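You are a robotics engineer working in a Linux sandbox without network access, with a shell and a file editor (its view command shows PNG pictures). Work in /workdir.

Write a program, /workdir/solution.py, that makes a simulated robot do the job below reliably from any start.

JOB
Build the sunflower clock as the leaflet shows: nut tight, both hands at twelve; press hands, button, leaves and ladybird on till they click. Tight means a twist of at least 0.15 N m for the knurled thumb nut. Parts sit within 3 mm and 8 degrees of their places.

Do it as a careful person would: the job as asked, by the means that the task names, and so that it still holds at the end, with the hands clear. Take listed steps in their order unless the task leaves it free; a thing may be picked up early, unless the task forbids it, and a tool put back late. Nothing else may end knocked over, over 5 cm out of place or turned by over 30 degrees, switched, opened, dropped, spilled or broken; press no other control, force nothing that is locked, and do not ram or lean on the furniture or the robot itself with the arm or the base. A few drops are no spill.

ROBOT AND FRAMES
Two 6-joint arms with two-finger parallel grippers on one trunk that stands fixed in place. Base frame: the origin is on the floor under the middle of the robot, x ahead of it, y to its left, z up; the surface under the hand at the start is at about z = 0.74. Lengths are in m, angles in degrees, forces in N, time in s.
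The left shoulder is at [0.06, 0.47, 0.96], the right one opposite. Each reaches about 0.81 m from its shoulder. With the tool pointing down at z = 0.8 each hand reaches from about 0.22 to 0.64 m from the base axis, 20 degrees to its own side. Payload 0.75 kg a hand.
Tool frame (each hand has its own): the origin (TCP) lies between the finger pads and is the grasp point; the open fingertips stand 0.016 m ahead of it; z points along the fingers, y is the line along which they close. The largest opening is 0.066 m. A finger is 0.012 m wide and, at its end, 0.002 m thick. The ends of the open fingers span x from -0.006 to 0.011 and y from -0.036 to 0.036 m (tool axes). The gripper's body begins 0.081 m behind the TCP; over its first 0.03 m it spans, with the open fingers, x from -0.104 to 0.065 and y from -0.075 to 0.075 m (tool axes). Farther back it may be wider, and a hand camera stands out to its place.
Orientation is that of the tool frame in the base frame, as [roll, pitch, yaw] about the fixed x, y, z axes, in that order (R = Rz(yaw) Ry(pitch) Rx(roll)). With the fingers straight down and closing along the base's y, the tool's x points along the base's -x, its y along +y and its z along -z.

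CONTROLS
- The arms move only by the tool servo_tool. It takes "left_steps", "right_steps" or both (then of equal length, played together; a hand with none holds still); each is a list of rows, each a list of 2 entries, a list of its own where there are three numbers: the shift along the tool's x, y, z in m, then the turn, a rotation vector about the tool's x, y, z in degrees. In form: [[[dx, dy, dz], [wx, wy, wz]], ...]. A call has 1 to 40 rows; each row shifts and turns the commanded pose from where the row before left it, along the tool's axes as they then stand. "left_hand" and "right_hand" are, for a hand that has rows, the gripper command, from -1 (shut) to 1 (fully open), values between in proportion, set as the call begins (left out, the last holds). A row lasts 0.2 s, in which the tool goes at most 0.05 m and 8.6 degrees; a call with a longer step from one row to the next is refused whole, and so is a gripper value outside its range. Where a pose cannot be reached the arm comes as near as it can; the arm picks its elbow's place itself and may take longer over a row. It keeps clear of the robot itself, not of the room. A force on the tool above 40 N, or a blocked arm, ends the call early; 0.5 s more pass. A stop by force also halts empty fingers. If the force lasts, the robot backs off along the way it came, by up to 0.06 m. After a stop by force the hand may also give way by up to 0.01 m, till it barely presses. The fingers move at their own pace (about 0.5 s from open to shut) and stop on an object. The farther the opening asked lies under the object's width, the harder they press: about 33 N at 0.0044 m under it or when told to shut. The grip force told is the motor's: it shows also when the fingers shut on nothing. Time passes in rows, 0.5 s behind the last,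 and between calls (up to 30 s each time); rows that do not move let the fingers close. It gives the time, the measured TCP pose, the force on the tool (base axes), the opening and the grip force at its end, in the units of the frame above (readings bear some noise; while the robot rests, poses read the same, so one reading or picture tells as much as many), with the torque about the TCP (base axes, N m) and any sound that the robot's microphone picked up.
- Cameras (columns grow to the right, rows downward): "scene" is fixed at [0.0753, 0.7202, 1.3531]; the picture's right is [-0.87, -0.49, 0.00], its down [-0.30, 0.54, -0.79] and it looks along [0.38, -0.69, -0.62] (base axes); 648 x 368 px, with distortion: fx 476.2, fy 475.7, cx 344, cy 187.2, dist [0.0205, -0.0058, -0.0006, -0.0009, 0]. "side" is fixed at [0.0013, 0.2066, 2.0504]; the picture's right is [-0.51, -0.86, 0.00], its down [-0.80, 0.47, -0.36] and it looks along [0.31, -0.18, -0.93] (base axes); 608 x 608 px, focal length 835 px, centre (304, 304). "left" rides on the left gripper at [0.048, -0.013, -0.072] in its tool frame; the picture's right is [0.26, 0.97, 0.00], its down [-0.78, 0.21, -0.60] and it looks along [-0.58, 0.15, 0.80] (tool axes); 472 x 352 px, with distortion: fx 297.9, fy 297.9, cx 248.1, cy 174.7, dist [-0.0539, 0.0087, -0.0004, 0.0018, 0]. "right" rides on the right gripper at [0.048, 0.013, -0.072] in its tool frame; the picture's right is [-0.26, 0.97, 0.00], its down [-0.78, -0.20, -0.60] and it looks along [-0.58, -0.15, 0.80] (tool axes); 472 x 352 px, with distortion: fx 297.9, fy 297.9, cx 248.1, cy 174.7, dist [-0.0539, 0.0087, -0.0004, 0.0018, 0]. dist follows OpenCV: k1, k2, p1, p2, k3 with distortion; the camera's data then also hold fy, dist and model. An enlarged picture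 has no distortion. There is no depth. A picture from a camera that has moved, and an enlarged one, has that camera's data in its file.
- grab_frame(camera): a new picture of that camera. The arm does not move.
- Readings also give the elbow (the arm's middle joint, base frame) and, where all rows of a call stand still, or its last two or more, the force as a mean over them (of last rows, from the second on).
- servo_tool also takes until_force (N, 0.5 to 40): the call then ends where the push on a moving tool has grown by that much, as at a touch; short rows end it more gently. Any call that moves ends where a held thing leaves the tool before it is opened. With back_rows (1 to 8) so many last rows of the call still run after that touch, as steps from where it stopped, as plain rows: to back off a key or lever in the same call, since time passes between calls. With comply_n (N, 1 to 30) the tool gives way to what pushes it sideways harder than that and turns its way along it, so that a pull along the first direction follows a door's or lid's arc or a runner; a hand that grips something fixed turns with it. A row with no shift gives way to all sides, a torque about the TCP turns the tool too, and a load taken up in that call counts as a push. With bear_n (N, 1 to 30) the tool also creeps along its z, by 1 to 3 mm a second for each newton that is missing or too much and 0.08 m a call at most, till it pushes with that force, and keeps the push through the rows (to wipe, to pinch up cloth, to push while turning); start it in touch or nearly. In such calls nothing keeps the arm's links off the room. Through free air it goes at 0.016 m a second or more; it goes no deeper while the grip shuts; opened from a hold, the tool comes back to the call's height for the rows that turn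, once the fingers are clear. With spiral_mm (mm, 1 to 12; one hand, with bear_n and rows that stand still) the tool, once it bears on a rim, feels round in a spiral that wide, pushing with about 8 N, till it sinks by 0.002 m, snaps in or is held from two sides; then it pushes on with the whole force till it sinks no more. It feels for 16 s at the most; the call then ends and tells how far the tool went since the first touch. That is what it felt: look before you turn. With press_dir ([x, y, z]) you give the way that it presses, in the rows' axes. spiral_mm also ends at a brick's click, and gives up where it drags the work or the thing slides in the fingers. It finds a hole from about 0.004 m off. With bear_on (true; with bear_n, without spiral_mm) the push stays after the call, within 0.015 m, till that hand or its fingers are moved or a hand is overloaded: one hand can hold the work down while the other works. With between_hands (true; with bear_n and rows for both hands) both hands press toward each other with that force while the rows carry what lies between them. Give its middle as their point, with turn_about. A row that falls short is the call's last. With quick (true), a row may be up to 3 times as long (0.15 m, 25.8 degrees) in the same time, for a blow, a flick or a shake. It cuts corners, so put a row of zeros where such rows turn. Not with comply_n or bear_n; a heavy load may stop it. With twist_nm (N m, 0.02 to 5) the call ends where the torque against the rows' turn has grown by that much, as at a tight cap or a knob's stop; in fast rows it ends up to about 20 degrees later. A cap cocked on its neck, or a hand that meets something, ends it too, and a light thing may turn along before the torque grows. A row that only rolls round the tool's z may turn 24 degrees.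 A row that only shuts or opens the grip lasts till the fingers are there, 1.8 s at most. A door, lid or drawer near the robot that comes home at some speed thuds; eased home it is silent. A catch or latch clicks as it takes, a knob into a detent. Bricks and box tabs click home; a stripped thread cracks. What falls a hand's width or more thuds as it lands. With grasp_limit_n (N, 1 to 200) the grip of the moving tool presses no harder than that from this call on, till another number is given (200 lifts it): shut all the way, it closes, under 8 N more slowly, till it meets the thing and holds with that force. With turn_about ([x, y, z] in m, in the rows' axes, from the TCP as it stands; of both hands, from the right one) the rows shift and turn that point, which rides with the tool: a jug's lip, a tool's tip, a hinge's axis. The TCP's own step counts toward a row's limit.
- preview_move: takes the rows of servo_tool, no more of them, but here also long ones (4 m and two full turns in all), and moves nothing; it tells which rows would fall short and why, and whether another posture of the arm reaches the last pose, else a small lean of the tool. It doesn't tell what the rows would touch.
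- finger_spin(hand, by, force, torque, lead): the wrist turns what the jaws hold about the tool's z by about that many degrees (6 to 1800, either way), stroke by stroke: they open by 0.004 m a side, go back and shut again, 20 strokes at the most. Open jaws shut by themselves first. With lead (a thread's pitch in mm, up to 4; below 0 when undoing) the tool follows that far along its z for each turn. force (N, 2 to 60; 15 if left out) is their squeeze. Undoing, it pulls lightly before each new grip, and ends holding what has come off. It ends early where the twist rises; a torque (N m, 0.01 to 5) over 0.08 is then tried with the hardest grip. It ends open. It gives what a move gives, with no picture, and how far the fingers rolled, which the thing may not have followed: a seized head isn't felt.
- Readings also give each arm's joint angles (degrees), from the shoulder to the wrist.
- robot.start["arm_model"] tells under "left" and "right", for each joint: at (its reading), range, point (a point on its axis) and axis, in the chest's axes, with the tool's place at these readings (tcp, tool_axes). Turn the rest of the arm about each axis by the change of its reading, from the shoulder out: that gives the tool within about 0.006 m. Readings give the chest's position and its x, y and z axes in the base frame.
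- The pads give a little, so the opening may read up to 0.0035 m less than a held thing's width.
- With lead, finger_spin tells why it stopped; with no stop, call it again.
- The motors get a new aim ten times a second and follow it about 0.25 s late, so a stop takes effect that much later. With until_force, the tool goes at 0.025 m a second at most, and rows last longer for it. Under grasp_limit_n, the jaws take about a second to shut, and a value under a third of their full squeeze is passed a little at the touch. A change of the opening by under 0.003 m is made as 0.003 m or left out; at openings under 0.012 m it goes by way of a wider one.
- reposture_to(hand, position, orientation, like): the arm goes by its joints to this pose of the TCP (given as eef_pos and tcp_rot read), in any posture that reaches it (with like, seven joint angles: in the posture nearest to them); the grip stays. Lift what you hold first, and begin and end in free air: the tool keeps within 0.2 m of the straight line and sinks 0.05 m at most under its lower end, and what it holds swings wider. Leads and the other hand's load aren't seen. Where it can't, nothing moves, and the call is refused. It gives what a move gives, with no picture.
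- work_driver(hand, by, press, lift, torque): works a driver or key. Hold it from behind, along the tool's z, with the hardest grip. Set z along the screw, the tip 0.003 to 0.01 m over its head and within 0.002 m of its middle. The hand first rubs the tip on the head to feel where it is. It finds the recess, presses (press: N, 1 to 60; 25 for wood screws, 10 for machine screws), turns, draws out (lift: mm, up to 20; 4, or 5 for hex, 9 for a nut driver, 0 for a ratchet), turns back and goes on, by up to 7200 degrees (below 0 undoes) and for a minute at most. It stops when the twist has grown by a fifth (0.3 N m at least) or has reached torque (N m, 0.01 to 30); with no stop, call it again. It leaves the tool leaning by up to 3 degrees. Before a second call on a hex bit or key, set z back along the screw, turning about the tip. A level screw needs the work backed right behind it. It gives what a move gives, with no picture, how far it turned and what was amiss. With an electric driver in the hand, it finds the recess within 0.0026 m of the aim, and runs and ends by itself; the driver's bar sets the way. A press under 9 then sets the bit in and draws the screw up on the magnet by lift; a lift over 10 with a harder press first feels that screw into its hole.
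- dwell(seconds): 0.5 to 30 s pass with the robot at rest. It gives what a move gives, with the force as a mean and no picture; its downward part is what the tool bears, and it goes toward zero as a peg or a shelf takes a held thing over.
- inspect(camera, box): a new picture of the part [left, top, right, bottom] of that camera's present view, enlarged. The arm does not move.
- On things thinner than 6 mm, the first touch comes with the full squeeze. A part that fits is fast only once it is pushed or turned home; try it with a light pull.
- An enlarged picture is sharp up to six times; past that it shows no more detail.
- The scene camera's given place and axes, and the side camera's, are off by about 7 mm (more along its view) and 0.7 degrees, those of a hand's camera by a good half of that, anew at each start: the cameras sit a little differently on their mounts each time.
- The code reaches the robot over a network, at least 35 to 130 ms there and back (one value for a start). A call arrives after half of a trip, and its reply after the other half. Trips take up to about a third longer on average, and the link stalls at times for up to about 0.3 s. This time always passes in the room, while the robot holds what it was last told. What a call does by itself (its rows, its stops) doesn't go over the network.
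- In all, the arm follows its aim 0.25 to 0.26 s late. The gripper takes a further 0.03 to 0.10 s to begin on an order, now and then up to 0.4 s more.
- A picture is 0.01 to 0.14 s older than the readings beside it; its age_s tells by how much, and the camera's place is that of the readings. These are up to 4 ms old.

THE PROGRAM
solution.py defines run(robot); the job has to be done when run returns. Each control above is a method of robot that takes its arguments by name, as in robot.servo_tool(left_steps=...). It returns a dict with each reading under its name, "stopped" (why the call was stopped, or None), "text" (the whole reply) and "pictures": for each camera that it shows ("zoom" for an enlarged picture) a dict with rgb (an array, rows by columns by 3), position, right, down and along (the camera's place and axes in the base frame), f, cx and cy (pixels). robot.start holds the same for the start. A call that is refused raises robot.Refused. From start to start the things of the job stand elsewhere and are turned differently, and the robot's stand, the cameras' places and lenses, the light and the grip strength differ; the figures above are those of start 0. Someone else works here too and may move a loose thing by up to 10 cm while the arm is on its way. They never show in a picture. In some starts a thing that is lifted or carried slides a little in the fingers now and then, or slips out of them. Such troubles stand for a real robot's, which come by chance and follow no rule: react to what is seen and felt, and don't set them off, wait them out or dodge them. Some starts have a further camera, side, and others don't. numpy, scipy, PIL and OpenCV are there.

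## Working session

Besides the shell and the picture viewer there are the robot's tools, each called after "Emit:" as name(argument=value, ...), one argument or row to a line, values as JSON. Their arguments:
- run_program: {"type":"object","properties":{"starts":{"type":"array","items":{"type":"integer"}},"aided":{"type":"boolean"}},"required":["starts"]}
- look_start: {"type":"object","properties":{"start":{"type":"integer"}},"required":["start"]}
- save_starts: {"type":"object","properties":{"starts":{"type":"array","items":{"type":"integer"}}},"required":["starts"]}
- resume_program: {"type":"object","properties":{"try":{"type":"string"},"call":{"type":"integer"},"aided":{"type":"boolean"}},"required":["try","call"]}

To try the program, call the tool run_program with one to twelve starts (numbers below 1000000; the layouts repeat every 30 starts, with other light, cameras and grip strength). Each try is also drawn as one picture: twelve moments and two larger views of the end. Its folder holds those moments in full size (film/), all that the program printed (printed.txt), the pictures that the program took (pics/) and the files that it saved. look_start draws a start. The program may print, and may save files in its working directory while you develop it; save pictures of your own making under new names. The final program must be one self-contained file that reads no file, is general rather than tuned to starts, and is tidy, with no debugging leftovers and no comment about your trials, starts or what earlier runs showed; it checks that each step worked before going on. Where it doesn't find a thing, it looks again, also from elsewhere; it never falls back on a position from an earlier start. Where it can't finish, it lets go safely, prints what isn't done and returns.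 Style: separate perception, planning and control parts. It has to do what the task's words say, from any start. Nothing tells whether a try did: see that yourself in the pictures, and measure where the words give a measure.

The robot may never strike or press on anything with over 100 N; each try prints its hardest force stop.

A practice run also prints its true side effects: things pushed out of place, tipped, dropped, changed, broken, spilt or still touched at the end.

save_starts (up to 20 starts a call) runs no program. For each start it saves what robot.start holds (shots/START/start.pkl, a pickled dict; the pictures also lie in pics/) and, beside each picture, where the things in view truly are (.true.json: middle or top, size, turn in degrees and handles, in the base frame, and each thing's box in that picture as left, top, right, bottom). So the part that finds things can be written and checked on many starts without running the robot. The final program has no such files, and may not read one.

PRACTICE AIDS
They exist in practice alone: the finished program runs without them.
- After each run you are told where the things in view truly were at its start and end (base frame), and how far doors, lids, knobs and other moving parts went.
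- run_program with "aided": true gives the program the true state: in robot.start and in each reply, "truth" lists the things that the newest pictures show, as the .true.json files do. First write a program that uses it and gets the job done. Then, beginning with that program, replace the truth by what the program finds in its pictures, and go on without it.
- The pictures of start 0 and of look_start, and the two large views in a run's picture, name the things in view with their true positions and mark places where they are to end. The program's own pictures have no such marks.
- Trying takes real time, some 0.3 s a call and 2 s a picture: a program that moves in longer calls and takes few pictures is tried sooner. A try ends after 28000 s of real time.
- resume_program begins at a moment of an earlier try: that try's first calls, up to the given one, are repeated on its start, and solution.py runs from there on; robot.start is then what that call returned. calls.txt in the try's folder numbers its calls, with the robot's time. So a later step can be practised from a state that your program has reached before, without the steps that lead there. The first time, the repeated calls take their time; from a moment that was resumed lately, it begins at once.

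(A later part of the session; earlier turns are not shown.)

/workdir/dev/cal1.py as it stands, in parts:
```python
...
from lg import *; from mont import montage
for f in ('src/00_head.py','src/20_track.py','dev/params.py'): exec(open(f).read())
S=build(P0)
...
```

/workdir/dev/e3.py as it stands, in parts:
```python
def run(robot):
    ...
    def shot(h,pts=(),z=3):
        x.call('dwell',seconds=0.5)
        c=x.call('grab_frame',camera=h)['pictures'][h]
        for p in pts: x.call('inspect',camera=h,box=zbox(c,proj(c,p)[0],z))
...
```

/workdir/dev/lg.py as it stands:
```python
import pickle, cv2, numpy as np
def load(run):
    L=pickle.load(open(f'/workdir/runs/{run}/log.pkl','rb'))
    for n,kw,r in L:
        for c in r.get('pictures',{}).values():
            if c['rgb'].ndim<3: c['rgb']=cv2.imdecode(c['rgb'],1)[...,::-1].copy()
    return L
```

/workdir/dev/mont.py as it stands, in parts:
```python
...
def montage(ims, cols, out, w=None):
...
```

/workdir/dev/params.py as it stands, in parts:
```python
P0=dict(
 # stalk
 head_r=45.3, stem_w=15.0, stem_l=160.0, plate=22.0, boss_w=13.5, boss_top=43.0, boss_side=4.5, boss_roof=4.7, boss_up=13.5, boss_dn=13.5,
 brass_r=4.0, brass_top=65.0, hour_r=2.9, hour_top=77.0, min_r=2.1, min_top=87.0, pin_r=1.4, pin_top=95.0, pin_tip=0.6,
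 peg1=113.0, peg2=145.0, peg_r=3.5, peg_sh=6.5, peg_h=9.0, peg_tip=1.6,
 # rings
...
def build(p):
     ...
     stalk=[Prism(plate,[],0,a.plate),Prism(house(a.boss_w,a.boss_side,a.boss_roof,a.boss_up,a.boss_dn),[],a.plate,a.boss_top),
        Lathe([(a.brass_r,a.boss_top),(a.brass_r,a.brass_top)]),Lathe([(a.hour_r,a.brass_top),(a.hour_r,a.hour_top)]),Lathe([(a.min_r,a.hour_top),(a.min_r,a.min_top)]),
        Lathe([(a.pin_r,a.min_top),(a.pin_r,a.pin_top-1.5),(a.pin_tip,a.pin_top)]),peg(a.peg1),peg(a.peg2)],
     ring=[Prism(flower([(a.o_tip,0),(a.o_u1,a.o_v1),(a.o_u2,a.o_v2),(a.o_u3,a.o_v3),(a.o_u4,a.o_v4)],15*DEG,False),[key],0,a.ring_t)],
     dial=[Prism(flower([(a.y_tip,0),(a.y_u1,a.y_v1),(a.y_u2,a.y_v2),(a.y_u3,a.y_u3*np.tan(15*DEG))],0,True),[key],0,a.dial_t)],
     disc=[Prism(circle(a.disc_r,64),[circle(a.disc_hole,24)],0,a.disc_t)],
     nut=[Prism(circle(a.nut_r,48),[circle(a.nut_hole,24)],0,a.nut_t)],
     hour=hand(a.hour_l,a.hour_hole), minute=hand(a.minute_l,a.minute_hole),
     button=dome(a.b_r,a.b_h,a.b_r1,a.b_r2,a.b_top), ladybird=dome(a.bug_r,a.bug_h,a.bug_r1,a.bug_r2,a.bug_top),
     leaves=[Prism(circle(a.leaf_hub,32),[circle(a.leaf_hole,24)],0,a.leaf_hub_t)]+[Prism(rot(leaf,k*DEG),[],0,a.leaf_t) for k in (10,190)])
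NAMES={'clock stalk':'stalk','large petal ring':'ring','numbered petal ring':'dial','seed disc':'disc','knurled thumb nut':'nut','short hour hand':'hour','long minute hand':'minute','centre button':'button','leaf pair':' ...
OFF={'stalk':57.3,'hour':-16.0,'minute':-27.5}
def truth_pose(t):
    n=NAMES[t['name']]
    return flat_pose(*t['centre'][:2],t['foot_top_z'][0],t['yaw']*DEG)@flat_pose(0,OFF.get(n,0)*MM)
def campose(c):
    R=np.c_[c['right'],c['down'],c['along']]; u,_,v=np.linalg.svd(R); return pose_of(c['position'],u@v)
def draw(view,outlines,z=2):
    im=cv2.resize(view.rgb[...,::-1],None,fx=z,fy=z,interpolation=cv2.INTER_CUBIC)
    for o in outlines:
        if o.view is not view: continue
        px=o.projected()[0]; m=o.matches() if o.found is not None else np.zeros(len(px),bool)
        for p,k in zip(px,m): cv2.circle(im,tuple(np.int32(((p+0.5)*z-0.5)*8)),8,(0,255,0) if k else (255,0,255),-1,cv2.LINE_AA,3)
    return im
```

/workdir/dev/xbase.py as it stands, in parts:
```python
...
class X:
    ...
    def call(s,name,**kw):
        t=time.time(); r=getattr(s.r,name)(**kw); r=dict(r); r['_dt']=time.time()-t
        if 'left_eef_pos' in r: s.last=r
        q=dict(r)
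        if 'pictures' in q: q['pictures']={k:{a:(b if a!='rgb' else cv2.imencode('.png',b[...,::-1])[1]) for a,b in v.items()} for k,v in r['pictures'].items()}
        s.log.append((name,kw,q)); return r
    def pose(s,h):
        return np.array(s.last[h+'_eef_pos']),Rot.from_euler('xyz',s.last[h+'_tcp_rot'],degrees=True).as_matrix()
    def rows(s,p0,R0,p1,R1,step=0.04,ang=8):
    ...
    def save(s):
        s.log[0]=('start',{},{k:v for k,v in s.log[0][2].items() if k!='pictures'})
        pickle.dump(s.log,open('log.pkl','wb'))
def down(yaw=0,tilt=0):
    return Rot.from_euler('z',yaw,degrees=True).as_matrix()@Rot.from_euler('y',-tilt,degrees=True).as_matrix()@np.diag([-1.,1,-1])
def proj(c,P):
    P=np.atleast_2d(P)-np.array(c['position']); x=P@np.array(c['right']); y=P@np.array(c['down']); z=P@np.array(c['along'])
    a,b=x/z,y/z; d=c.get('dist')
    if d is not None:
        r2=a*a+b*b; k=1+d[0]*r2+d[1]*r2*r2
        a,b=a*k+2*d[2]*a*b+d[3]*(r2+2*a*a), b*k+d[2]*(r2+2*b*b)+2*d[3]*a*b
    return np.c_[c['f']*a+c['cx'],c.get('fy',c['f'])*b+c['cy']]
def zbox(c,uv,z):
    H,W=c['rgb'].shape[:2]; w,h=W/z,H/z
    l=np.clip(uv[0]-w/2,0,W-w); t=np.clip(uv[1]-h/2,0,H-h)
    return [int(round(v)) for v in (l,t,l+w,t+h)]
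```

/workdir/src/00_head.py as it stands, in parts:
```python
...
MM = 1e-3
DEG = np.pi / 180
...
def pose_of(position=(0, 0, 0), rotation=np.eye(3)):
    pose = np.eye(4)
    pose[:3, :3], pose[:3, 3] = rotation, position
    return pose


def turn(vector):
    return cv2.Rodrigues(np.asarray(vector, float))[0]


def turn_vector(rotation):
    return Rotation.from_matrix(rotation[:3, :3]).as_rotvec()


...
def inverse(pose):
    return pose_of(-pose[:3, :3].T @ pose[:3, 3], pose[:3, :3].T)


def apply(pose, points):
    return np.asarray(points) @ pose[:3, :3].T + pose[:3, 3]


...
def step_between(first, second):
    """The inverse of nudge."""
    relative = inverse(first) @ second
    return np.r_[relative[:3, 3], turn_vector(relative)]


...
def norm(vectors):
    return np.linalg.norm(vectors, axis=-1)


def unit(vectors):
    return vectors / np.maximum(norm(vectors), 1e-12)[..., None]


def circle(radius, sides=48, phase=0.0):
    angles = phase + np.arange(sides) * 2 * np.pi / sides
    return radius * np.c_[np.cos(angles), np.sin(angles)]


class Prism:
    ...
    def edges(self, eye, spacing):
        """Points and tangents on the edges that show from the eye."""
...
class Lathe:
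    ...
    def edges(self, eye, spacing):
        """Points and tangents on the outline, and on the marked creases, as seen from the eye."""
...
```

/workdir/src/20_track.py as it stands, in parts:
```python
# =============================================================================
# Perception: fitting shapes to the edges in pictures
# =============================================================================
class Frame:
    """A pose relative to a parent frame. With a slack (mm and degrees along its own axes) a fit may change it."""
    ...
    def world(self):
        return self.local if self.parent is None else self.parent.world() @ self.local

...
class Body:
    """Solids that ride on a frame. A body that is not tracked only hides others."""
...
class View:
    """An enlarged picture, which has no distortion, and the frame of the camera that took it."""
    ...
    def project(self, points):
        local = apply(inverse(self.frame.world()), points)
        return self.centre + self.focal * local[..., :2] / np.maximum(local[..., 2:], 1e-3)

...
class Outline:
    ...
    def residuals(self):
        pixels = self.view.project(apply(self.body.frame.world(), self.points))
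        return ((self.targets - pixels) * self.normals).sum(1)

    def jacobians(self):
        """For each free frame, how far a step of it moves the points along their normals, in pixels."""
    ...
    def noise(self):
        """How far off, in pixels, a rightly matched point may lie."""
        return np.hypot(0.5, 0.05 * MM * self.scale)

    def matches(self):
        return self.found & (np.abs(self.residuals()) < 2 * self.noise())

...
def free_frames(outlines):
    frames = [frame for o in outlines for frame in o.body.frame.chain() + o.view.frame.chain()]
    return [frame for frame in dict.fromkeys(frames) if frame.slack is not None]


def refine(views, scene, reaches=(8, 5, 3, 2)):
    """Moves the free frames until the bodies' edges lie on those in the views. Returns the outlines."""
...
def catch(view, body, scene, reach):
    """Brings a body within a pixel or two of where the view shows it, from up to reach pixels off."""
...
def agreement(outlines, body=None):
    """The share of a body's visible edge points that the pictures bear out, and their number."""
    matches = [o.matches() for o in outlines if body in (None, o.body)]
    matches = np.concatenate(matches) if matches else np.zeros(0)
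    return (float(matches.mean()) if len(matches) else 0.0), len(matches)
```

View /workdir/tmp/m1.png

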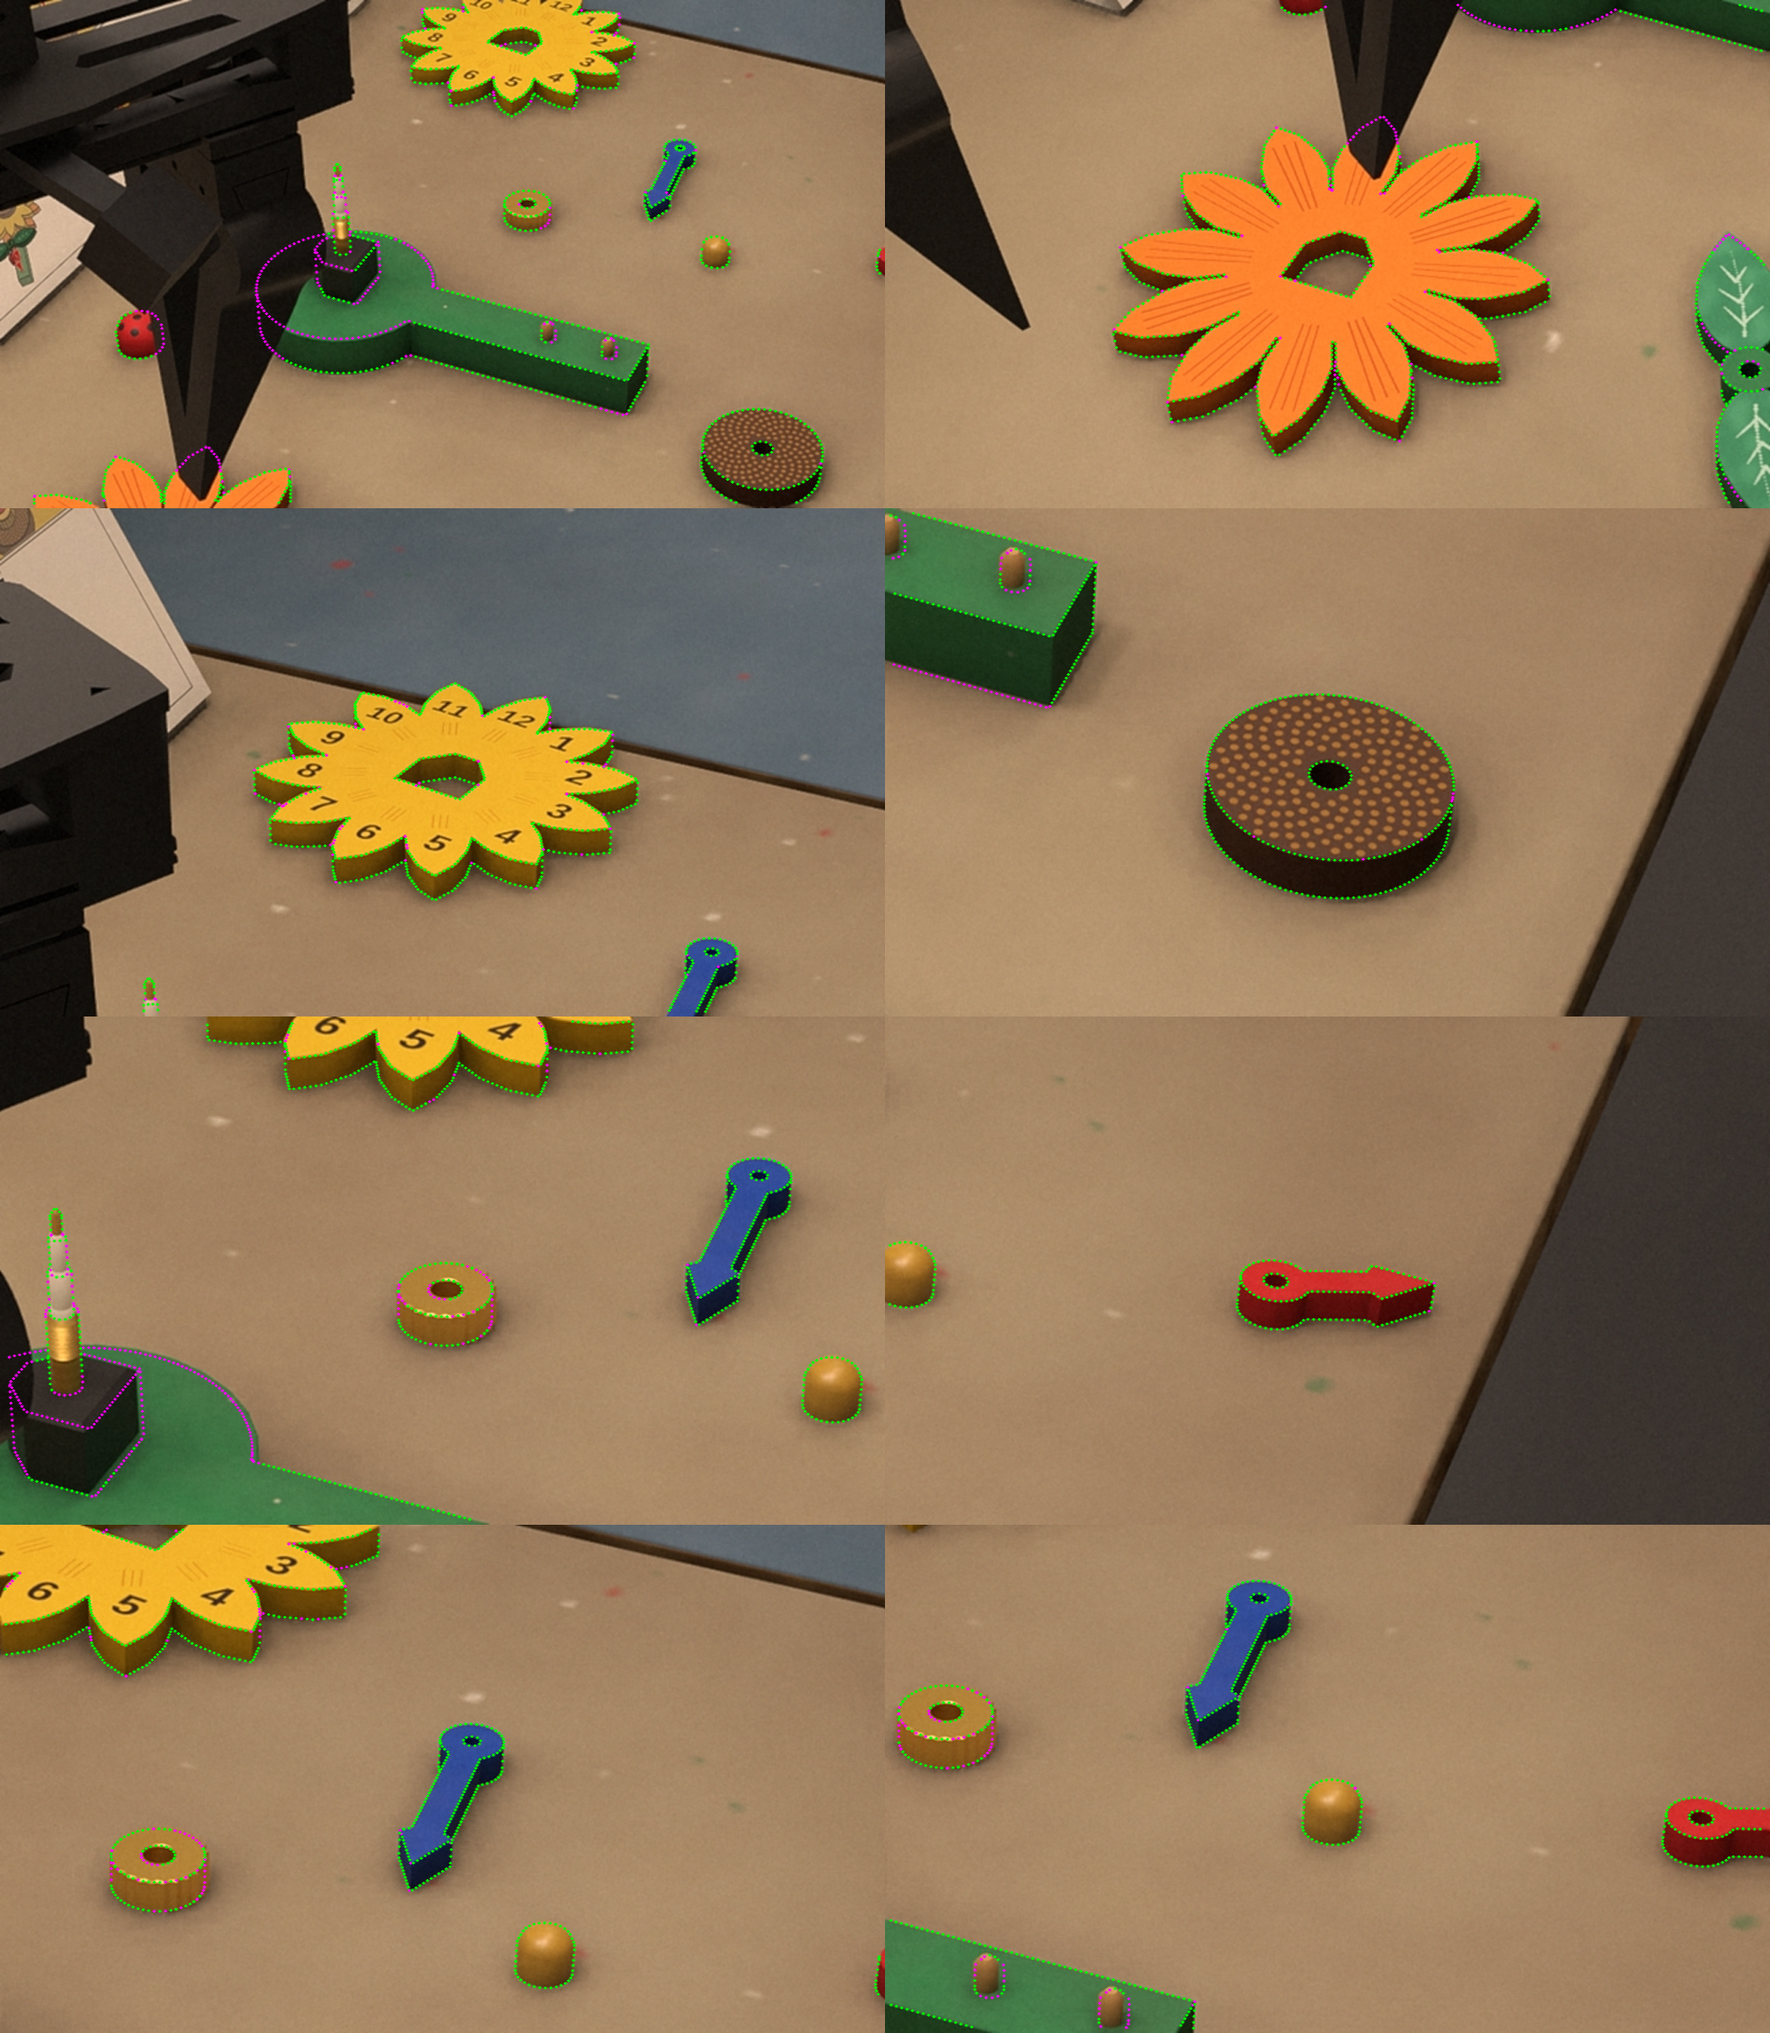

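```bash
cd /workdir; cat > dev/cal2.py <<'E'
import sys,json; sys.path.insert(0,'dev')
from lg import *; from mont import montage
for f in ('src/00_head.py','src/20_track.py','dev/params.py'): exec(open(f).read())
P=dict(P0); 
try: P.update(json.load(open('dev/P.json')))
except: P.update(head_r=46.3,stem_l=159.5,peg_r=3.0)
S=build(P); sets=[]
for s in (0,3,7,8,10,14,22,27):
    L=load(f'006_start{s}'); T={NAMES[t['name']]:t for n,kw,r in L for t in r.get('truth',[]) if t['name'] in NAMES}
    bodies={n:Body(n,S[n],Frame(truth_pose(t),slack=[.3,2 if n in OFF else .3,1e-3,1e-3,1e-3,.3])) for n,t in T.items()}; views=[]
    for cam in ('scene','side'):
        pics=[(NAMES[kw['_name']],r['pictures']['zoom']) for n,kw,r in L if n=='inspect' and kw['camera']==cam and kw['_name'] in NAMES]
        F=Frame(campose(pics[0][1]),slack=[7,7,10,.7,.7,.7]); V={n:View(c,F) for n,c in pics}
        big=[n for n in ('stalk','ring','dial') if n in V]; saved={n:b.frame.slack for n,b in bodies.items()}
        for b in bodies.values(): b.frame.slack=None
        for n in big: catch(V[n],bodies[n],[bodies[n]],70)
        o=refine([V[n] for n in big],list(bodies.values()),(20,12,8,5))
        for n,b in bodies.items(): b.frame.slack=saved[n]
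        o=refine(list(V.values()),list(bodies.values()),(10,5))
        if agreement(o)[0]>0.5: views+=list(V.values())
        else: print('drop',s,cam)
    if s==0:
        L=load('008_start0'); groups=[]
        for n,kw,r in L:
            if n=='grab_frame': groups.append([])
            if n=='inspect': groups[-1].append(r['pictures']['zoom'])
        for g,n in zip(groups,('stalk','stalk','ladybird','button')):
            F=Frame(campose(g[0]),slack=[8,8,8,3,3,3]); V=[View(c,F) for c in g]
            saved={k:b.frame.slack for k,b in bodies.items()}
            for b in bodies.values(): b.frame.slack=None
            m=catch(V[-1],bodies[n],[bodies[n]],150); o=refine(V,[bodies[n]],(30,20,20,12,12,8,5)); print(n,m,agreement(o),step_between(F.prior,F.local)/np.repeat([MM,DEG],3))
            for k,b in bodies.items(): b.frame.slack=saved[k]
            views+=V; close=globals().setdefault('CL',[]); close+=V
    sets.append((views,bodies))
keys=list(P)
dep={}
S0=build(P); PS={}
for it,reach in enumerate((6,5,4,3,2,2)):
    S=build(P); PS={}
    for k in keys:
        q=dict(P); q[k]+=1e-4; S1=build(q)
        for n in S:
            if any(not np.array_equal(np.vstack(getattr(a,'loops',None) or [a.profile]),np.vstack(getattr(b,'loops',None) or [b.profile])) or a.top!=b.top or a.bottom!=b.bottom or not np.array_equal(getattr(a,'centre',0),getattr(b,'centre',0)) for a,b in zip(S[n],S1[n])): PS.setdefault(n,[]).append((keys.index(k),S1[n]))
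    H=np.eye(len(keys))*1.0; g=np.zeros(len(keys)); ag={}
    for views,bodies in sets:
        for n,b in bodies.items(): b.solids=S[n]
        os_=refine(views,list(bodies.values()),(reach,)); frames=free_frames(os_)
        if views[0] is sets[0][0][0]: O0=os_
        slot={f:slice(6*k,6*k+6) for k,f in enumerate(frames)}; nf=6*len(frames)
        st=np.concatenate([f.slack for f in frames])**-2.
        A=np.diag(np.r_[st,np.zeros(len(keys))]); bb=np.r_[-st*np.concatenate([step_between(f.prior,f.local) for f in frames]),np.zeros(len(keys))]
        for o in os_:
            ag.setdefault(o.body.name,[]).append(o.matches())
            r=o.residuals(); sp=max(o.noise(),reach/4); w=o.found/(1+(r/(1.5*sp))**2)**2/(2*sp)**2
            J=np.zeros((len(r),nf+len(keys)))
            for f,blk in o.jacobians(): J[:,slot[f]]=blk
            pose=o.body.frame.world(); eye=apply(inverse(pose),o.eye0 if hasattr(o,'eye0') else o.view.frame.world()[:3,3]); spc=max(4/o.scale,0.3*MM)
            base=np.vstack([s.edges(eye,spc)[0] for s in o.body.solids])
            from scipy.spatial import cKDTree
            d,idx=cKDTree(base).query(o.points); ok=d<0.3e-3
            u0=o.view.project(apply(pose,base[idx]))
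            for ki,sol in PS[o.body.name]:
                p1=np.vstack([s.edges(eye,spc)[0] for s in sol])
                if len(p1)!=len(base): ok[:]=False; break
                J[:,nf+ki]=((o.view.project(apply(pose,p1[idx]))-u0)*o.normals).sum(1)/1e-4
            w=w*ok*(np.abs(J[:,nf:]).max(1)<o.scale*MM*5)
            A+=J.T@(J*w[:,None]); bb+=J.T@(w*r)
        K=np.linalg.solve(A[:nf,:nf],A[:nf,nf:]); H+=A[nf:,nf:]-A[nf:,:nf]@K; g+=bb[nf:]-K.T@bb[:nf]
    d=np.linalg.solve(H,g)
    for k,v in zip(keys,d): P[k]+=float(np.clip(v,-1,1))
    print(it,{n:round(float(np.concatenate(v).mean()),2) for n,v in ag.items()},np.abs(d).max(),flush=True)
sd=np.sqrt(np.diag(np.linalg.inv(H)))
print(' '.join(f'{k}={P[k]:.2f}'+(f'({s:.2f})' if s>0.05 else '') for k,s in zip(keys,sd)))
json.dump(P,open('dev/P.json','w'))
for views,bodies in sets: print({n:(step_between(b.frame.prior,b.frame.local)[1]/MM).round(1) for n,b in bodies.items() if n in OFF})
montage([draw(v,O0,1.6) for v in CL[1:]],3,'tmp/m1.png')
E
time python3 dev/cal2.py
```

```text
stalk 0.6953535751998424 (0.5907127429805615, 926) [-5.35454834 -1.14659408 -3.78014092 -1.72748583  0.76070508  0.02692928]
stalk 0.7313138430118561 (0.7044025157232704, 477) [-0.99175857  1.29615997 -5.54005735 -0.07881191  0.73886334  2.32041829]
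ladybird 0.8779812754690648 (0.7969924812030075, 133) [ 0.57056918  0.81467526 -4.65172131  0.65649363  1.0277133   1.33772823]
button 0.6609702934026719 (0.8514851485148515, 101) [10.64802845  4.48853026  4.45950388  0.20134411  1.0739282  -2.43238339]
0 {'stalk': 0.61, 'ring': 0.87, 'dial': 0.81, 'disc': 0.94, 'nut': 0.68, 'hour': 0.91, 'minute': 0.96, 'button': 0.92, 'leaves': 0.54, 'ladybird': 0.94} 1.4661192030154477
1 {'stalk': 0.79, 'ring': 0.9, 'dial': 0.9, 'disc': 0.94, 'nut': 0.69, 'hour': 0.91, 'minute': 0.96, 'button': 0.95, 'leaves': 0.8, 'ladybird': 0.95} 0.8318856527376295
2 {'stalk': 0.82, 'ring': 0.91, 'dial': 0.91, 'disc': 0.94, 'nut': 0.69, 'hour': 0.91, 'minute': 0.97, 'button': 0.95, 'leaves': 0.86, 'ladybird': 0.96} 0.39763545544747125
3 {'stalk': 0.84, 'ring': 0.91, 'dial': 0.91, 'disc': 0.94, 'nut': 0.69, 'hour': 0.91, 'minute': 0.97, 'button': 0.95, 'leaves': 0.85, 'ladybird': 0.95} 0.609186674481396
4 {'stalk': 0.87, 'ring': 0.91, 'dial': 0.91, 'disc': 0.94, 'nut': 0.69, 'hour': 0.91, 'minute': 0.97, 'button': 0.95, 'leaves': 0.85, 'ladybird': 0.96} 0.28300316200161074
5 {'stalk': 0.87, 'ring': 0.91, 'dial': 0.91, 'disc': 0.94, 'nut': 0.69, 'hour': 0.91, 'minute': 0.97, 'button': 0.95, 'leaves': 0.85, 'ladybird': 0.96} 0.25639119048380155
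head_r=46.82 stem_w=14.95 stem_l=160.00 plate=21.52 boss_w=13.96 boss_top=41.34 boss_side=4.97(0.05) boss_roof=5.82(0.08) boss_up=14.07(0.07) boss_dn=12.00 brass_r=3.85 brass_top=63.98(0.07) hour_r=2.67 hour_top=77.78(0.07) min_r=1.93 min_top=88.17(0.08) pin_r=1.31 pin_top=94.41(0.19) pin_tip=0.81(0.16) peg1=112.02 peg2=144.07 peg_r=2.93 peg_sh=7.28(0.09) peg_h=9.31(0.23) peg_tip=1.44(0.22) ring_t=10.56 key_w=14.79 key_side=5.29(0.06) key_roof=5.34(0.06) key_up=15.80 key_dn=12.81 o_tip=81.93 o_u1=72.84(0.06) o_v1=7.42 o_u2=60.70(0.09) o_v2=11.67 o_u3=49.31(0.09) o_v3=12.42 o_u4=38.35(0.05) o_v4=9.59 dial_t=10.56 y_tip=73.94 y_u1=65.75(0.05) y_v1=7.47 y_u2=54.83(0.09) y_v2=11.65 y_u3=45.97(0.07) disc_r=27.89 disc_hole=4.68 disc_t=11.61 nut_r=12.86 nut_hole=4.53 nut_t=9.57 hub_r=8.92 hand_t=8.94 bar=4.49 barb=7.47 barb_l=14.98 neck_l=16.88(0.05) hour_l=40.90 minute_l=63.93 hour_hole=3.02 minute_hole=2.31 leaf_hub=10.45 leaf_hole=3.66 leaf_hub_t=11.60(0.05) leaf_t=11.66 leaf_l=69.06 l_v0=4.61(0.06) l_v1=10.50 l_v2=14.13 l_v3=15.90 l_v4=13.86 l_v5=10.07 l_v6=5.80 b_r=7.47 b_h=8.35(0.09) b_r1=5.72(0.13) b_r2=2.77(0.39) b_top=14.68(0.31) bug_r=11.58 bug_h=9.32(0.11) bug_r1=10.16(0.08) bug_r2=6.69(0.34) bug_top=17.57(0.28)
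{'stalk': np.float64(0.6), 'hour': np.float64(0.4), 'minute': np.float64(-0.2)}
{'stalk': np.float64(0.1), 'hour': np.float64(-0.2), 'minute': np.float64(-0.3)}
{'stalk': np.float64(-0.3), 'hour': np.float64(0.1), 'minute': np.float64(-0.7)}
{'stalk': np.float64(0.4), 'hour': np.float64(-0.0), 'minute': np.float64(0.0)}
{'stalk': np.float64(-0.3), 'hour': np.float64(0.0), 'minute': np.float64(0.3)}
{'stalk': np.float64(-0.1), 'hour': np.float64(0.5), 'minute': np.float64(-0.4)}
{'stalk': np.float64(0.5), 'hour': np.float64(0.5), 'minute': np.float64(-0.1)}
{'stalk': np.float64(-0.0), 'hour': np.float64(-0.1), 'minute': np.float64(0.5)}
real	1m25.696s
user	2m11.933s
sys	0m0.789s
```

View /workdir/tmp/m1.png

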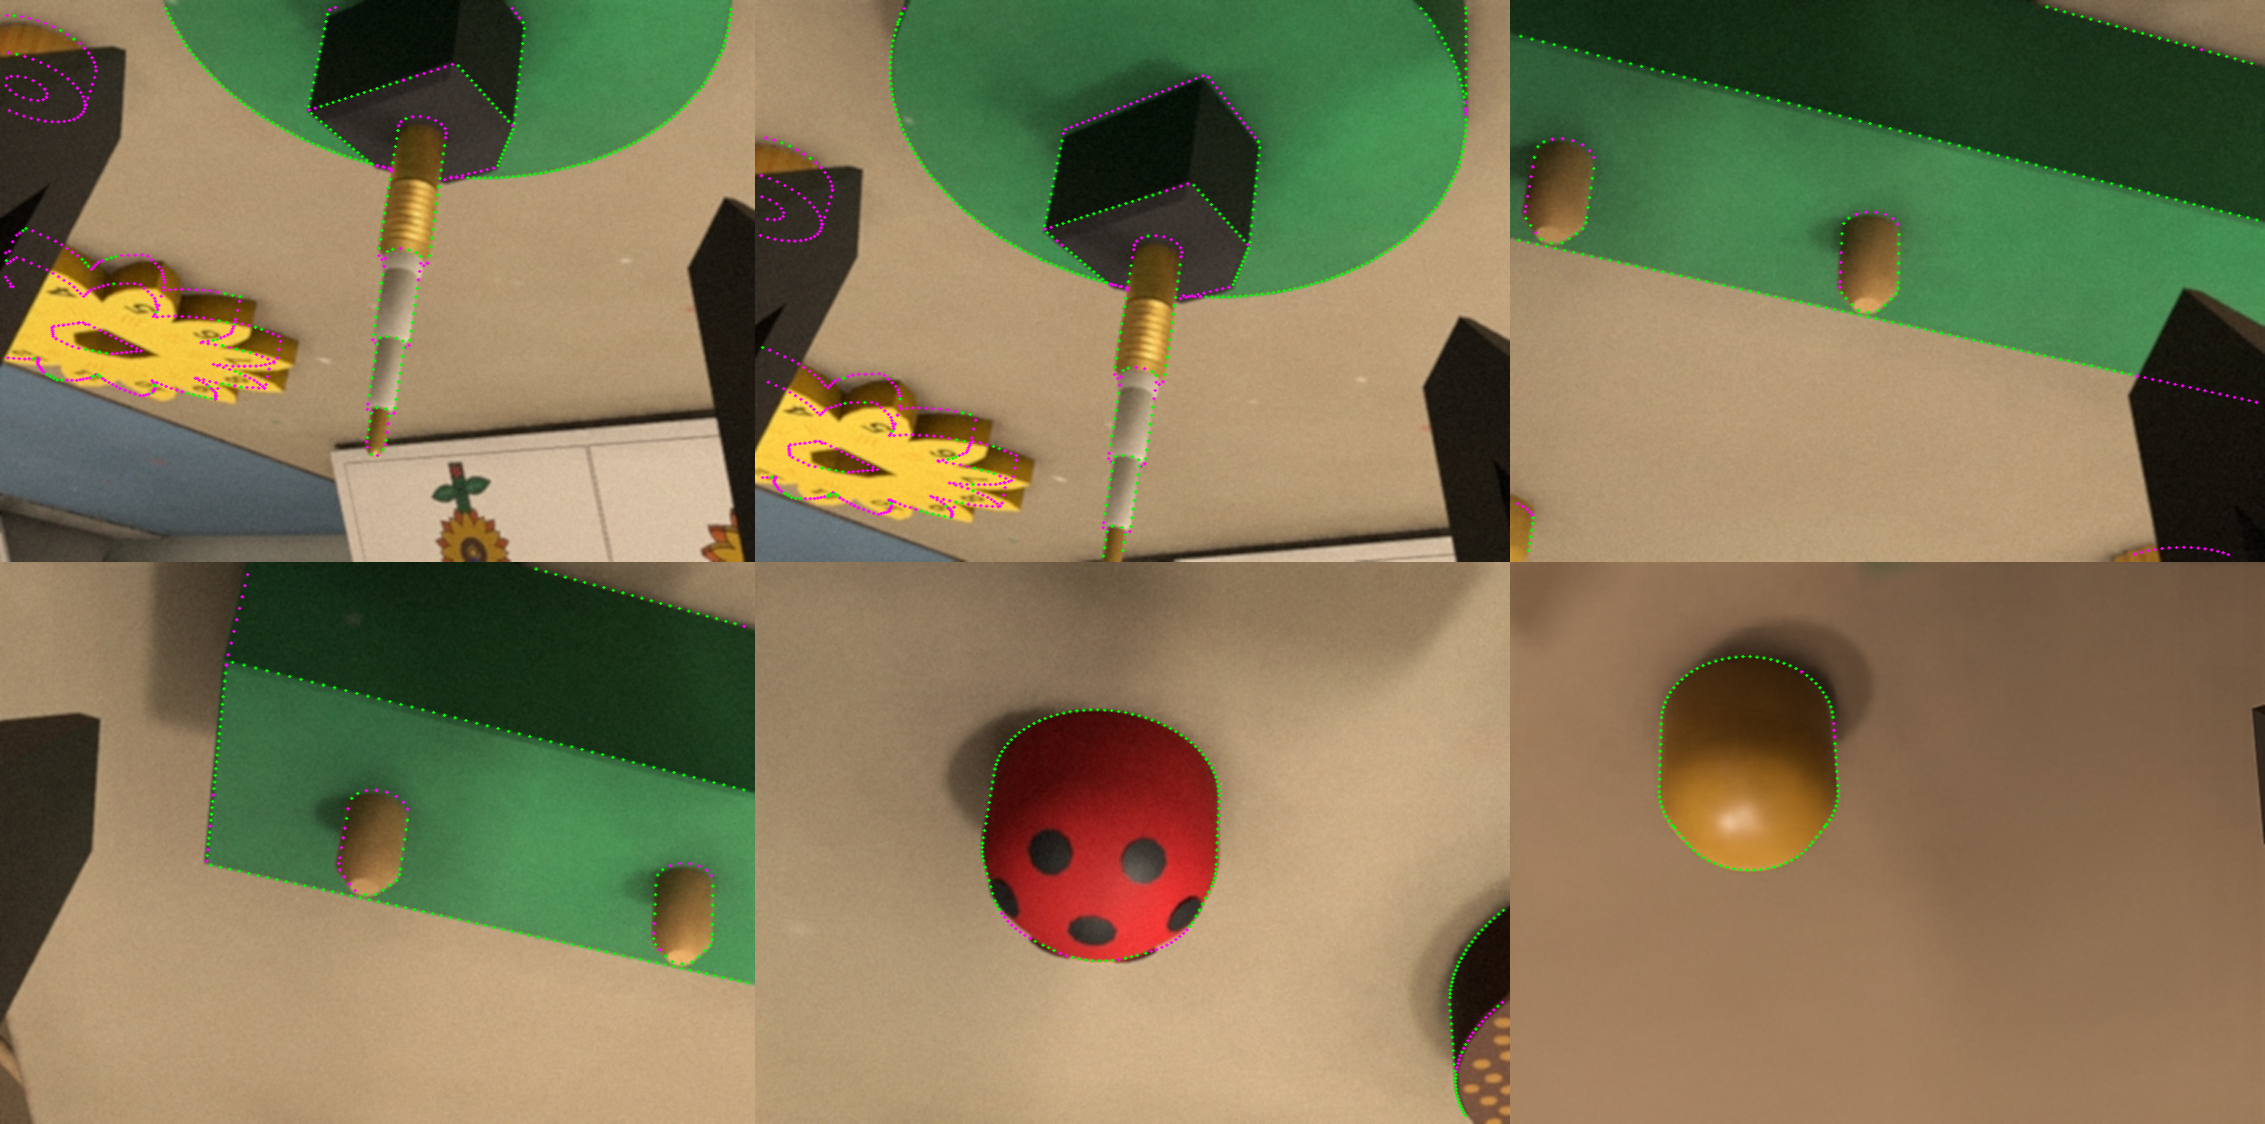

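```bash
cd /workdir
cat > src/30_kin.py <<'E'


# =============================================================================
# Planning: the arm's kinematics
# =============================================================================

class Kinematics:
    """One arm's six joints, from the model that the robot gives."""

    def __init__(self, model, chest):
        self.real = [k for k, axis in enumerate(model['axis']) if any(axis)]
        self.zero = np.radians(model['at'])[self.real]
        self.limits = np.radians(model['range'])[self.real]
        self.points = apply(chest, np.array(model['point'])[self.real])
        self.axes = unit(np.array(model['axis'])[self.real]) @ chest[:3, :3].T
        self.tool = chest @ pose_of(model['tcp'], Rotation.from_matrix(np.array(model['tool_axes']).T).as_matrix())
        self.shoulder = self.points[1]

    def forward(self, joints):
        """The tool's pose, its Jacobian in base axes, and the joints' places."""
        pose, points, axes = np.eye(4), [], []
        for point, axis, angle in zip(self.points, self.axes, joints - self.zero):
            points.append(apply(pose, point))
            axes.append(pose[:3, :3] @ axis)
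            rotation = turn(axis * angle)
            pose = pose @ pose_of(point - rotation @ point, rotation)
        pose, points, axes = pose @ self.tool, np.array(points), np.array(axes)
        return pose, np.vstack([np.cross(axes, pose[:3, 3] - points).T, axes.T]), points

    def solve(self, target, joints):
        """The joints nearest to the given ones that reach the target, or None."""
        for _ in range(40):
            pose, jacobian, _ = self.forward(joints)
            error = np.r_[target[:3, 3] - pose[:3, 3], turn_vector(target[:3, :3] @ pose[:3, :3].T)]
            if norm(error) < 1e-6:
                return joints
            step = np.linalg.solve(jacobian.T @ jacobian + 1e-5 * np.eye(6), jacobian.T @ error)
            joints = np.clip(joints + step * min(1, 0.5 / max(np.abs(step).max(), 1e-9)), *self.limits.T)
        return None
E
cat >> dev/xbase.py <<'E'
class JA:
    "arm with tracked command"
    def __init__(s,x,h):
        s.x=x; s.h=h; st=x.r.start
        s.k=Kinematics(st['arm_model'][h],pose_of(st['chest position'],np.array(st['chest axes']).T)); s.cmd=s.read(); s.q=s.k.solve(s.cmd,s.k.zero)
    def read(s): p,R=s.x.pose(s.h); return pose_of(p,R)
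    def to(s,T,step=0.04,extra=[],**kw):
        rows=[]
        for t in (T if isinstance(T,list) else [T]):
            rows+=s.x.rows(s.cmd[:3,3],s.cmd[:3,:3],t[:3,3],t[:3,:3],step=step); s.cmd=t.copy()
            q=s.k.solve(t,s.q); s.q=q if q is not None else s.q
        r=s.x.call('servo_tool',**{s.h+'_steps':rows+extra},**kw); s.x.log[-1][1]['_qcmd']=s.q.copy(); s.x.log[-1][1]['_cmd']=s.cmd.copy(); return r
    def toq(s,q,**kw): return s.to([s.k.forward(a)[0] for a in q] if isinstance(q,list) else s.k.forward(q)[0],**kw)
def fixed_shots(x,T):
    for cam in ('scene','side'):
        r=x.call('grab_frame',camera=cam); c=r['pictures'][cam]
        for t in r['truth']: T[t['name']]=t
        for n,t in list(T.items())[:10]:
            uv=proj(c,t['centre'])[0]
            d=np.linalg.norm(np.array(t['centre'])-c['position']); px=max(t['size'])*c['f']/d*1.1+12
            x.call('inspect',camera=cam,box=zbox(c,uv,min(6,c['rgb'].shape[0]/px))); x.log[-1][1]['_name']=n
E
cat > dev/e4.py <<'E'
def run(robot):
    x=X(robot); T={t['name']:t for t in robot.start['truth']}
    A=JA(x,'left'); B=JA(x,'right')
    A.to(pose_of([0.2,0.3,1.1],down(-30))); B.to(pose_of([0.2,-0.3,1.1],down(30)))
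    fixed_shots(x,T)
    t=T['clock stalk']; a=np.radians(t['yaw']); head=np.array(t['centre'])+0.057*np.array([-np.sin(a),np.cos(a),0]); head[2]=0.885
    A.to(pose_of(head+[-0.03,0.02,0],down(0)))
    q0=A.q.copy()
    for j in range(6):
        st=[0.05,0.06,0.06,0.12,0.12,0.15][j]; q=q0.copy()
        q[j]-=np.radians(st*25); A.toq(q.copy()); q[j]=q0[j]; A.toq(q.copy())
        for k,sg in enumerate([1]*8+[-1]*26):
            q[j]+=np.radians(st*sg); A.toq(q.copy()); x.log[-1][1]['_j']=j
            x.call('inspect',camera='left',box=[0,0,472,352])
        A.toq(q0)
    x.save()
E
cat src/00_head.py src/30_kin.py dev/xbase.py dev/e4.py > solution.py
```

```text
(no output)
```

Emit:
run_program(
  starts=[0,8],
  aided=true,
)

```text
start 0: the program ran to its end; ended at 222 s after 451 calls; force stops 0; side effects: none; picture: runs/009_start0/film.png
truly, at the start (base frame, m): clock stalk middle [0.336, 0.065, 0.787], turned -93.0 degrees; large petal ring middle [0.523, 0.279, 0.745], turned -100.0 degrees; numbered petal ring middle [0.485, -0.177, 0.745], turned 172.0 degrees; seed disc middle [0.336, 0.168, 0.746], turned -102.0 degrees; knurled thumb nut middle [0.376, -0.042, 0.745], turned 170.0 degrees; short hour hand middle [0.286, -0.139, 0.745], turned 30.0 degrees; long minute hand middle [0.371, -0.207, 0.745], turned -9.0 degrees; centre button middle [0.248, -0.061, 0.747], turned 34.0 degrees; leaf pair middle [0.318, 0.29, 0.746], turned -66.0 degrees; foam ladybird middle [0.263, 0.183, 0.749], turned -142.0 degrees; spire middle [0.282, 0.435, 0.758], turned -90.0 degrees
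truly, at the end (base frame, m): clock stalk middle [0.336, 0.065, 0.787], turned -93.0 degrees; large petal ring middle [0.523, 0.279, 0.745], turned -100.0 degrees; numbered petal ring middle [0.485, -0.177, 0.745], turned 172.0 degrees; seed disc middle [0.336, 0.168, 0.746], turned -102.0 degrees; knurled thumb nut middle [0.376, -0.042, 0.745], turned 170.0 degrees; short hour hand middle [0.286, -0.139, 0.745], turned 30.0 degrees; long minute hand middle [0.371, -0.207, 0.745], turned -9.0 degrees; centre button middle [0.248, -0.061, 0.747], turned 34.0 degrees; leaf pair middle [0.318, 0.29, 0.746], turned -66.0 degrees; foam ladybird middle [0.263, 0.183, 0.749], turned -142.0 degrees; spire middle [0.282, 0.435, 0.758], turned -90.0 degrees; leaflet middle [0.747, -0.008, 0.873], turned -90.0 degrees; onion dome middle [0.332, 0.505, 0.77], turned -90.0 degrees

start 8: the program ran to its end; ended at 189 s after 451 calls; force stops 0; side effects: none; picture: runs/009_start8/film.png
truly, at the start (base frame, m): clock stalk middle [0.333, 0.072, 0.787], turned 96.0 degrees; large petal ring middle [0.53, 0.242, 0.745], turned -72.0 degrees; numbered petal ring middle [0.531, -0.153, 0.745], turned -174.0 degrees; seed disc middle [0.517, 0.086, 0.746], turned 32.0 degrees; knurled thumb nut middle [0.303, -0.045, 0.745], turned 1.0 degrees; short hour hand middle [0.352, -0.06, 0.745], turned -163.0 degrees; long minute hand middle [0.373, -0.17, 0.745], turned 132.0 degrees; centre button middle [0.614, 0.006, 0.747], turned 47.0 degrees; leaf pair middle [0.298, 0.291, 0.746], turned -29.0 degrees; foam ladybird middle [0.509, -0.027, 0.749], turned -62.0 degrees; spire middle [0.282, 0.435, 0.758], turned -90.0 degrees; onion dome middle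 [0.332, 0.505, 0.77], turned -90.0 degrees
truly, at the end (base frame, m): clock stalk middle [0.333, 0.072, 0.787], turned 96.0 degrees; large petal ring middle [0.53, 0.242, 0.745], turned -72.0 degrees; numbered petal ring middle [0.531, -0.153, 0.745], turned -174.0 degrees; seed disc middle [0.517, 0.086, 0.746], turned 32.0 degrees; knurled thumb nut middle [0.303, -0.045, 0.745], turned 1.0 degrees; short hour hand middle [0.352, -0.06, 0.745], turned -163.0 degrees; long minute hand middle [0.373, -0.17, 0.745], turned 132.0 degrees; centre button middle [0.614, 0.006, 0.747], turned 47.0 degrees; leaf pair middle [0.298, 0.291, 0.746], turned -29.0 degrees; foam ladybird middle [0.509, -0.027, 0.749], turned -62.0 degrees; spire middle [0.282, 0.435, 0.758], turned -90.0 degrees; onion dome middle [0.332, 0.505, 0.77], turned -90.0 degrees
```

```bash
cd /workdir; python3 -c "import matplotlib; print(matplotlib.__version__)"; cat > dev/an.py <<'E'
import sys,json; sys.path.insert(0,'/workdir/dev')
from lg import *; from mont import montage
for f in ('src/00_head.py','src/20_track.py','src/30_kin.py','dev/params.py'): exec(open('/workdir/'+f).read())
np.set_printoptions(precision=2,suppress=True,linewidth=200)
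P=dict(P0); P.update(json.load(open('/workdir/dev/P.json'))); S=build(P)
U=np.repeat([MM,DEG],3)
def world(L):
    T={NAMES[t['name']]:t for n,kw,r in L[:30] for t in r.get('truth',[]) if t['name'] in NAMES}
    bodies={n:Body(n,S[n],Frame(truth_pose(t),slack=[.3,.4,1e-3,1e-3,1e-3,.3])) for n,t in T.items()}; views=[]
    for cam in ('scene','side'):
        pics=[(NAMES[kw['_name']],r['pictures']['zoom']) for n,kw,r in L if n=='inspect' and kw['camera']==cam and kw.get('_name') in NAMES]
        F=Frame(campose(pics[0][1]),slack=[7,7,10,.7,.7,.7]); V={n:View(c,F) for n,c in pics}
        big=[n for n in ('stalk','ring','dial') if n in V]; saved={n:b.frame.slack for n,b in bodies.items()}
        for b in bodies.values(): b.frame.slack=None
        for n in big: catch(V[n],bodies[n],[bodies[n]],70)
        o=refine([V[n] for n in big],list(bodies.values()),(20,12,8,5))
        for n,b in bodies.items(): b.frame.slack=saved[n]
        o=refine(list(V.values()),list(bodies.values()),(10,5))
        if agreement(o)[0]>0.5: views+=list(V.values())
    refine(views,list(bodies.values()),(3,2))
    for b in bodies.values(): b.frame.slack=None
    return bodies
def kin(L,h):
    st=L[0][2]; return Kinematics(st['arm_model'][h],pose_of(st['chest position'],np.array(st['chest axes']).T))
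def readpose(r,h): return pose_of(r[h+'_eef_pos'],Rotation.from_euler('xyz',r[h+'_tcp_rot'],degrees=True).as_matrix())
def plot(series,cols,out,w=480,h=300):
    ims=[]
    for title,curves in series:
        im=np.full((h,w,3),255,np.uint8); A=np.vstack([np.c_[c[0],c[1]] for c in curves]); lo,hi=A.min(0),A.max(0); hi=np.maximum(hi,lo+1e-6)
        for c,col in zip(curves,[(200,0,0),(0,0,220),(0,150,0),(0,150,200),(150,0,150),(0,0,0)]):
            p=np.int32((np.c_[c[0],c[1]]-lo)/(hi-lo)*[w-40,-(h-50)]+[20,h-15])
            if len(c)<3: cv2.polylines(im,[p],False,col,1,cv2.LINE_AA)
            for q in p: cv2.circle(im,tuple(q),2,col,-1)
        cv2.putText(im,f'{title} x[{lo[0]:.2f},{hi[0]:.2f}] y[{lo[1]:.2f},{hi[1]:.2f}]',(4,16),0,0.45,(0,0,0),1,cv2.LINE_AA); ims.append(im)
    montage(ims,cols,out)
E
cat > dev/a4.py <<'E'
exec(open('/workdir/dev/an.py').read())
ser=[]
for run in ('009_start0','009_start8'):
    L=load(run); B=world(L); K=kin(L,'left'); rows=[]; E=None; scene=list(B.values())
    for (n,kw,r),(n2,kw2,r2) in zip(L,L[1:]):
        if '_j' not in kw: continue
        c=r2['pictures']['zoom']; C=campose(c); rp=readpose(r,'left')
        if not rows: M=inverse(rp)@C; q=K.solve(rp,kw['_qcmd'])
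        F=Frame(C if E is None else C@E,slack=[8,8,8,3,3,3]); v=View(c,F)
        if E is None: catch(v,B['stalk'],scene,50); refine([v],scene,(15,10,8))
        o=refine([v],scene,(4,2)); E=inverse(C)@F.local
        if not rows: E0=E; print(run,step_between(C,F.local)/U,agreement(o)); cv2.imwrite('tmp/m2.png',draw(v,o))
        q=K.solve(C@inverse(M),kw['_qcmd']); qt=K.solve(F.local@inverse(E0)@inverse(M),kw['_qcmd'])
        rows.append(np.r_[kw['_j'],kw['_qcmd']/DEG,q/DEG,qt/DEG])
    R=np.array(rows)
    for j in range(6):
        a=R[R[:,0]==j]; c0=a[0,1+j]; ser.append((f'j{j}',[(a[:,1+j]-c0,a[:,7+j]-c0),(a[:,1+j]-c0,a[:,13+j]-c0)]))
plot(ser,3,'tmp/m1.png')
E
python3 dev/a4.py
```

```text
009_start0 [ 1.75 -2.85 -3.88 -0.28 -2.69  0.28] (0.5294117647058824, 663)
009_start8 [-2.77 -1.77  6.01 -1.5  -0.13  1.56] (0.7193585337915235, 873)Traceback (most recent call last):
  File "<string>", line 1, in <module>
    import matplotlib; print(matplotlib.__version__)
    ^^^^^^^^^^^^^^^^^
ModuleNotFoundError: No module named 'matplotlib'
```

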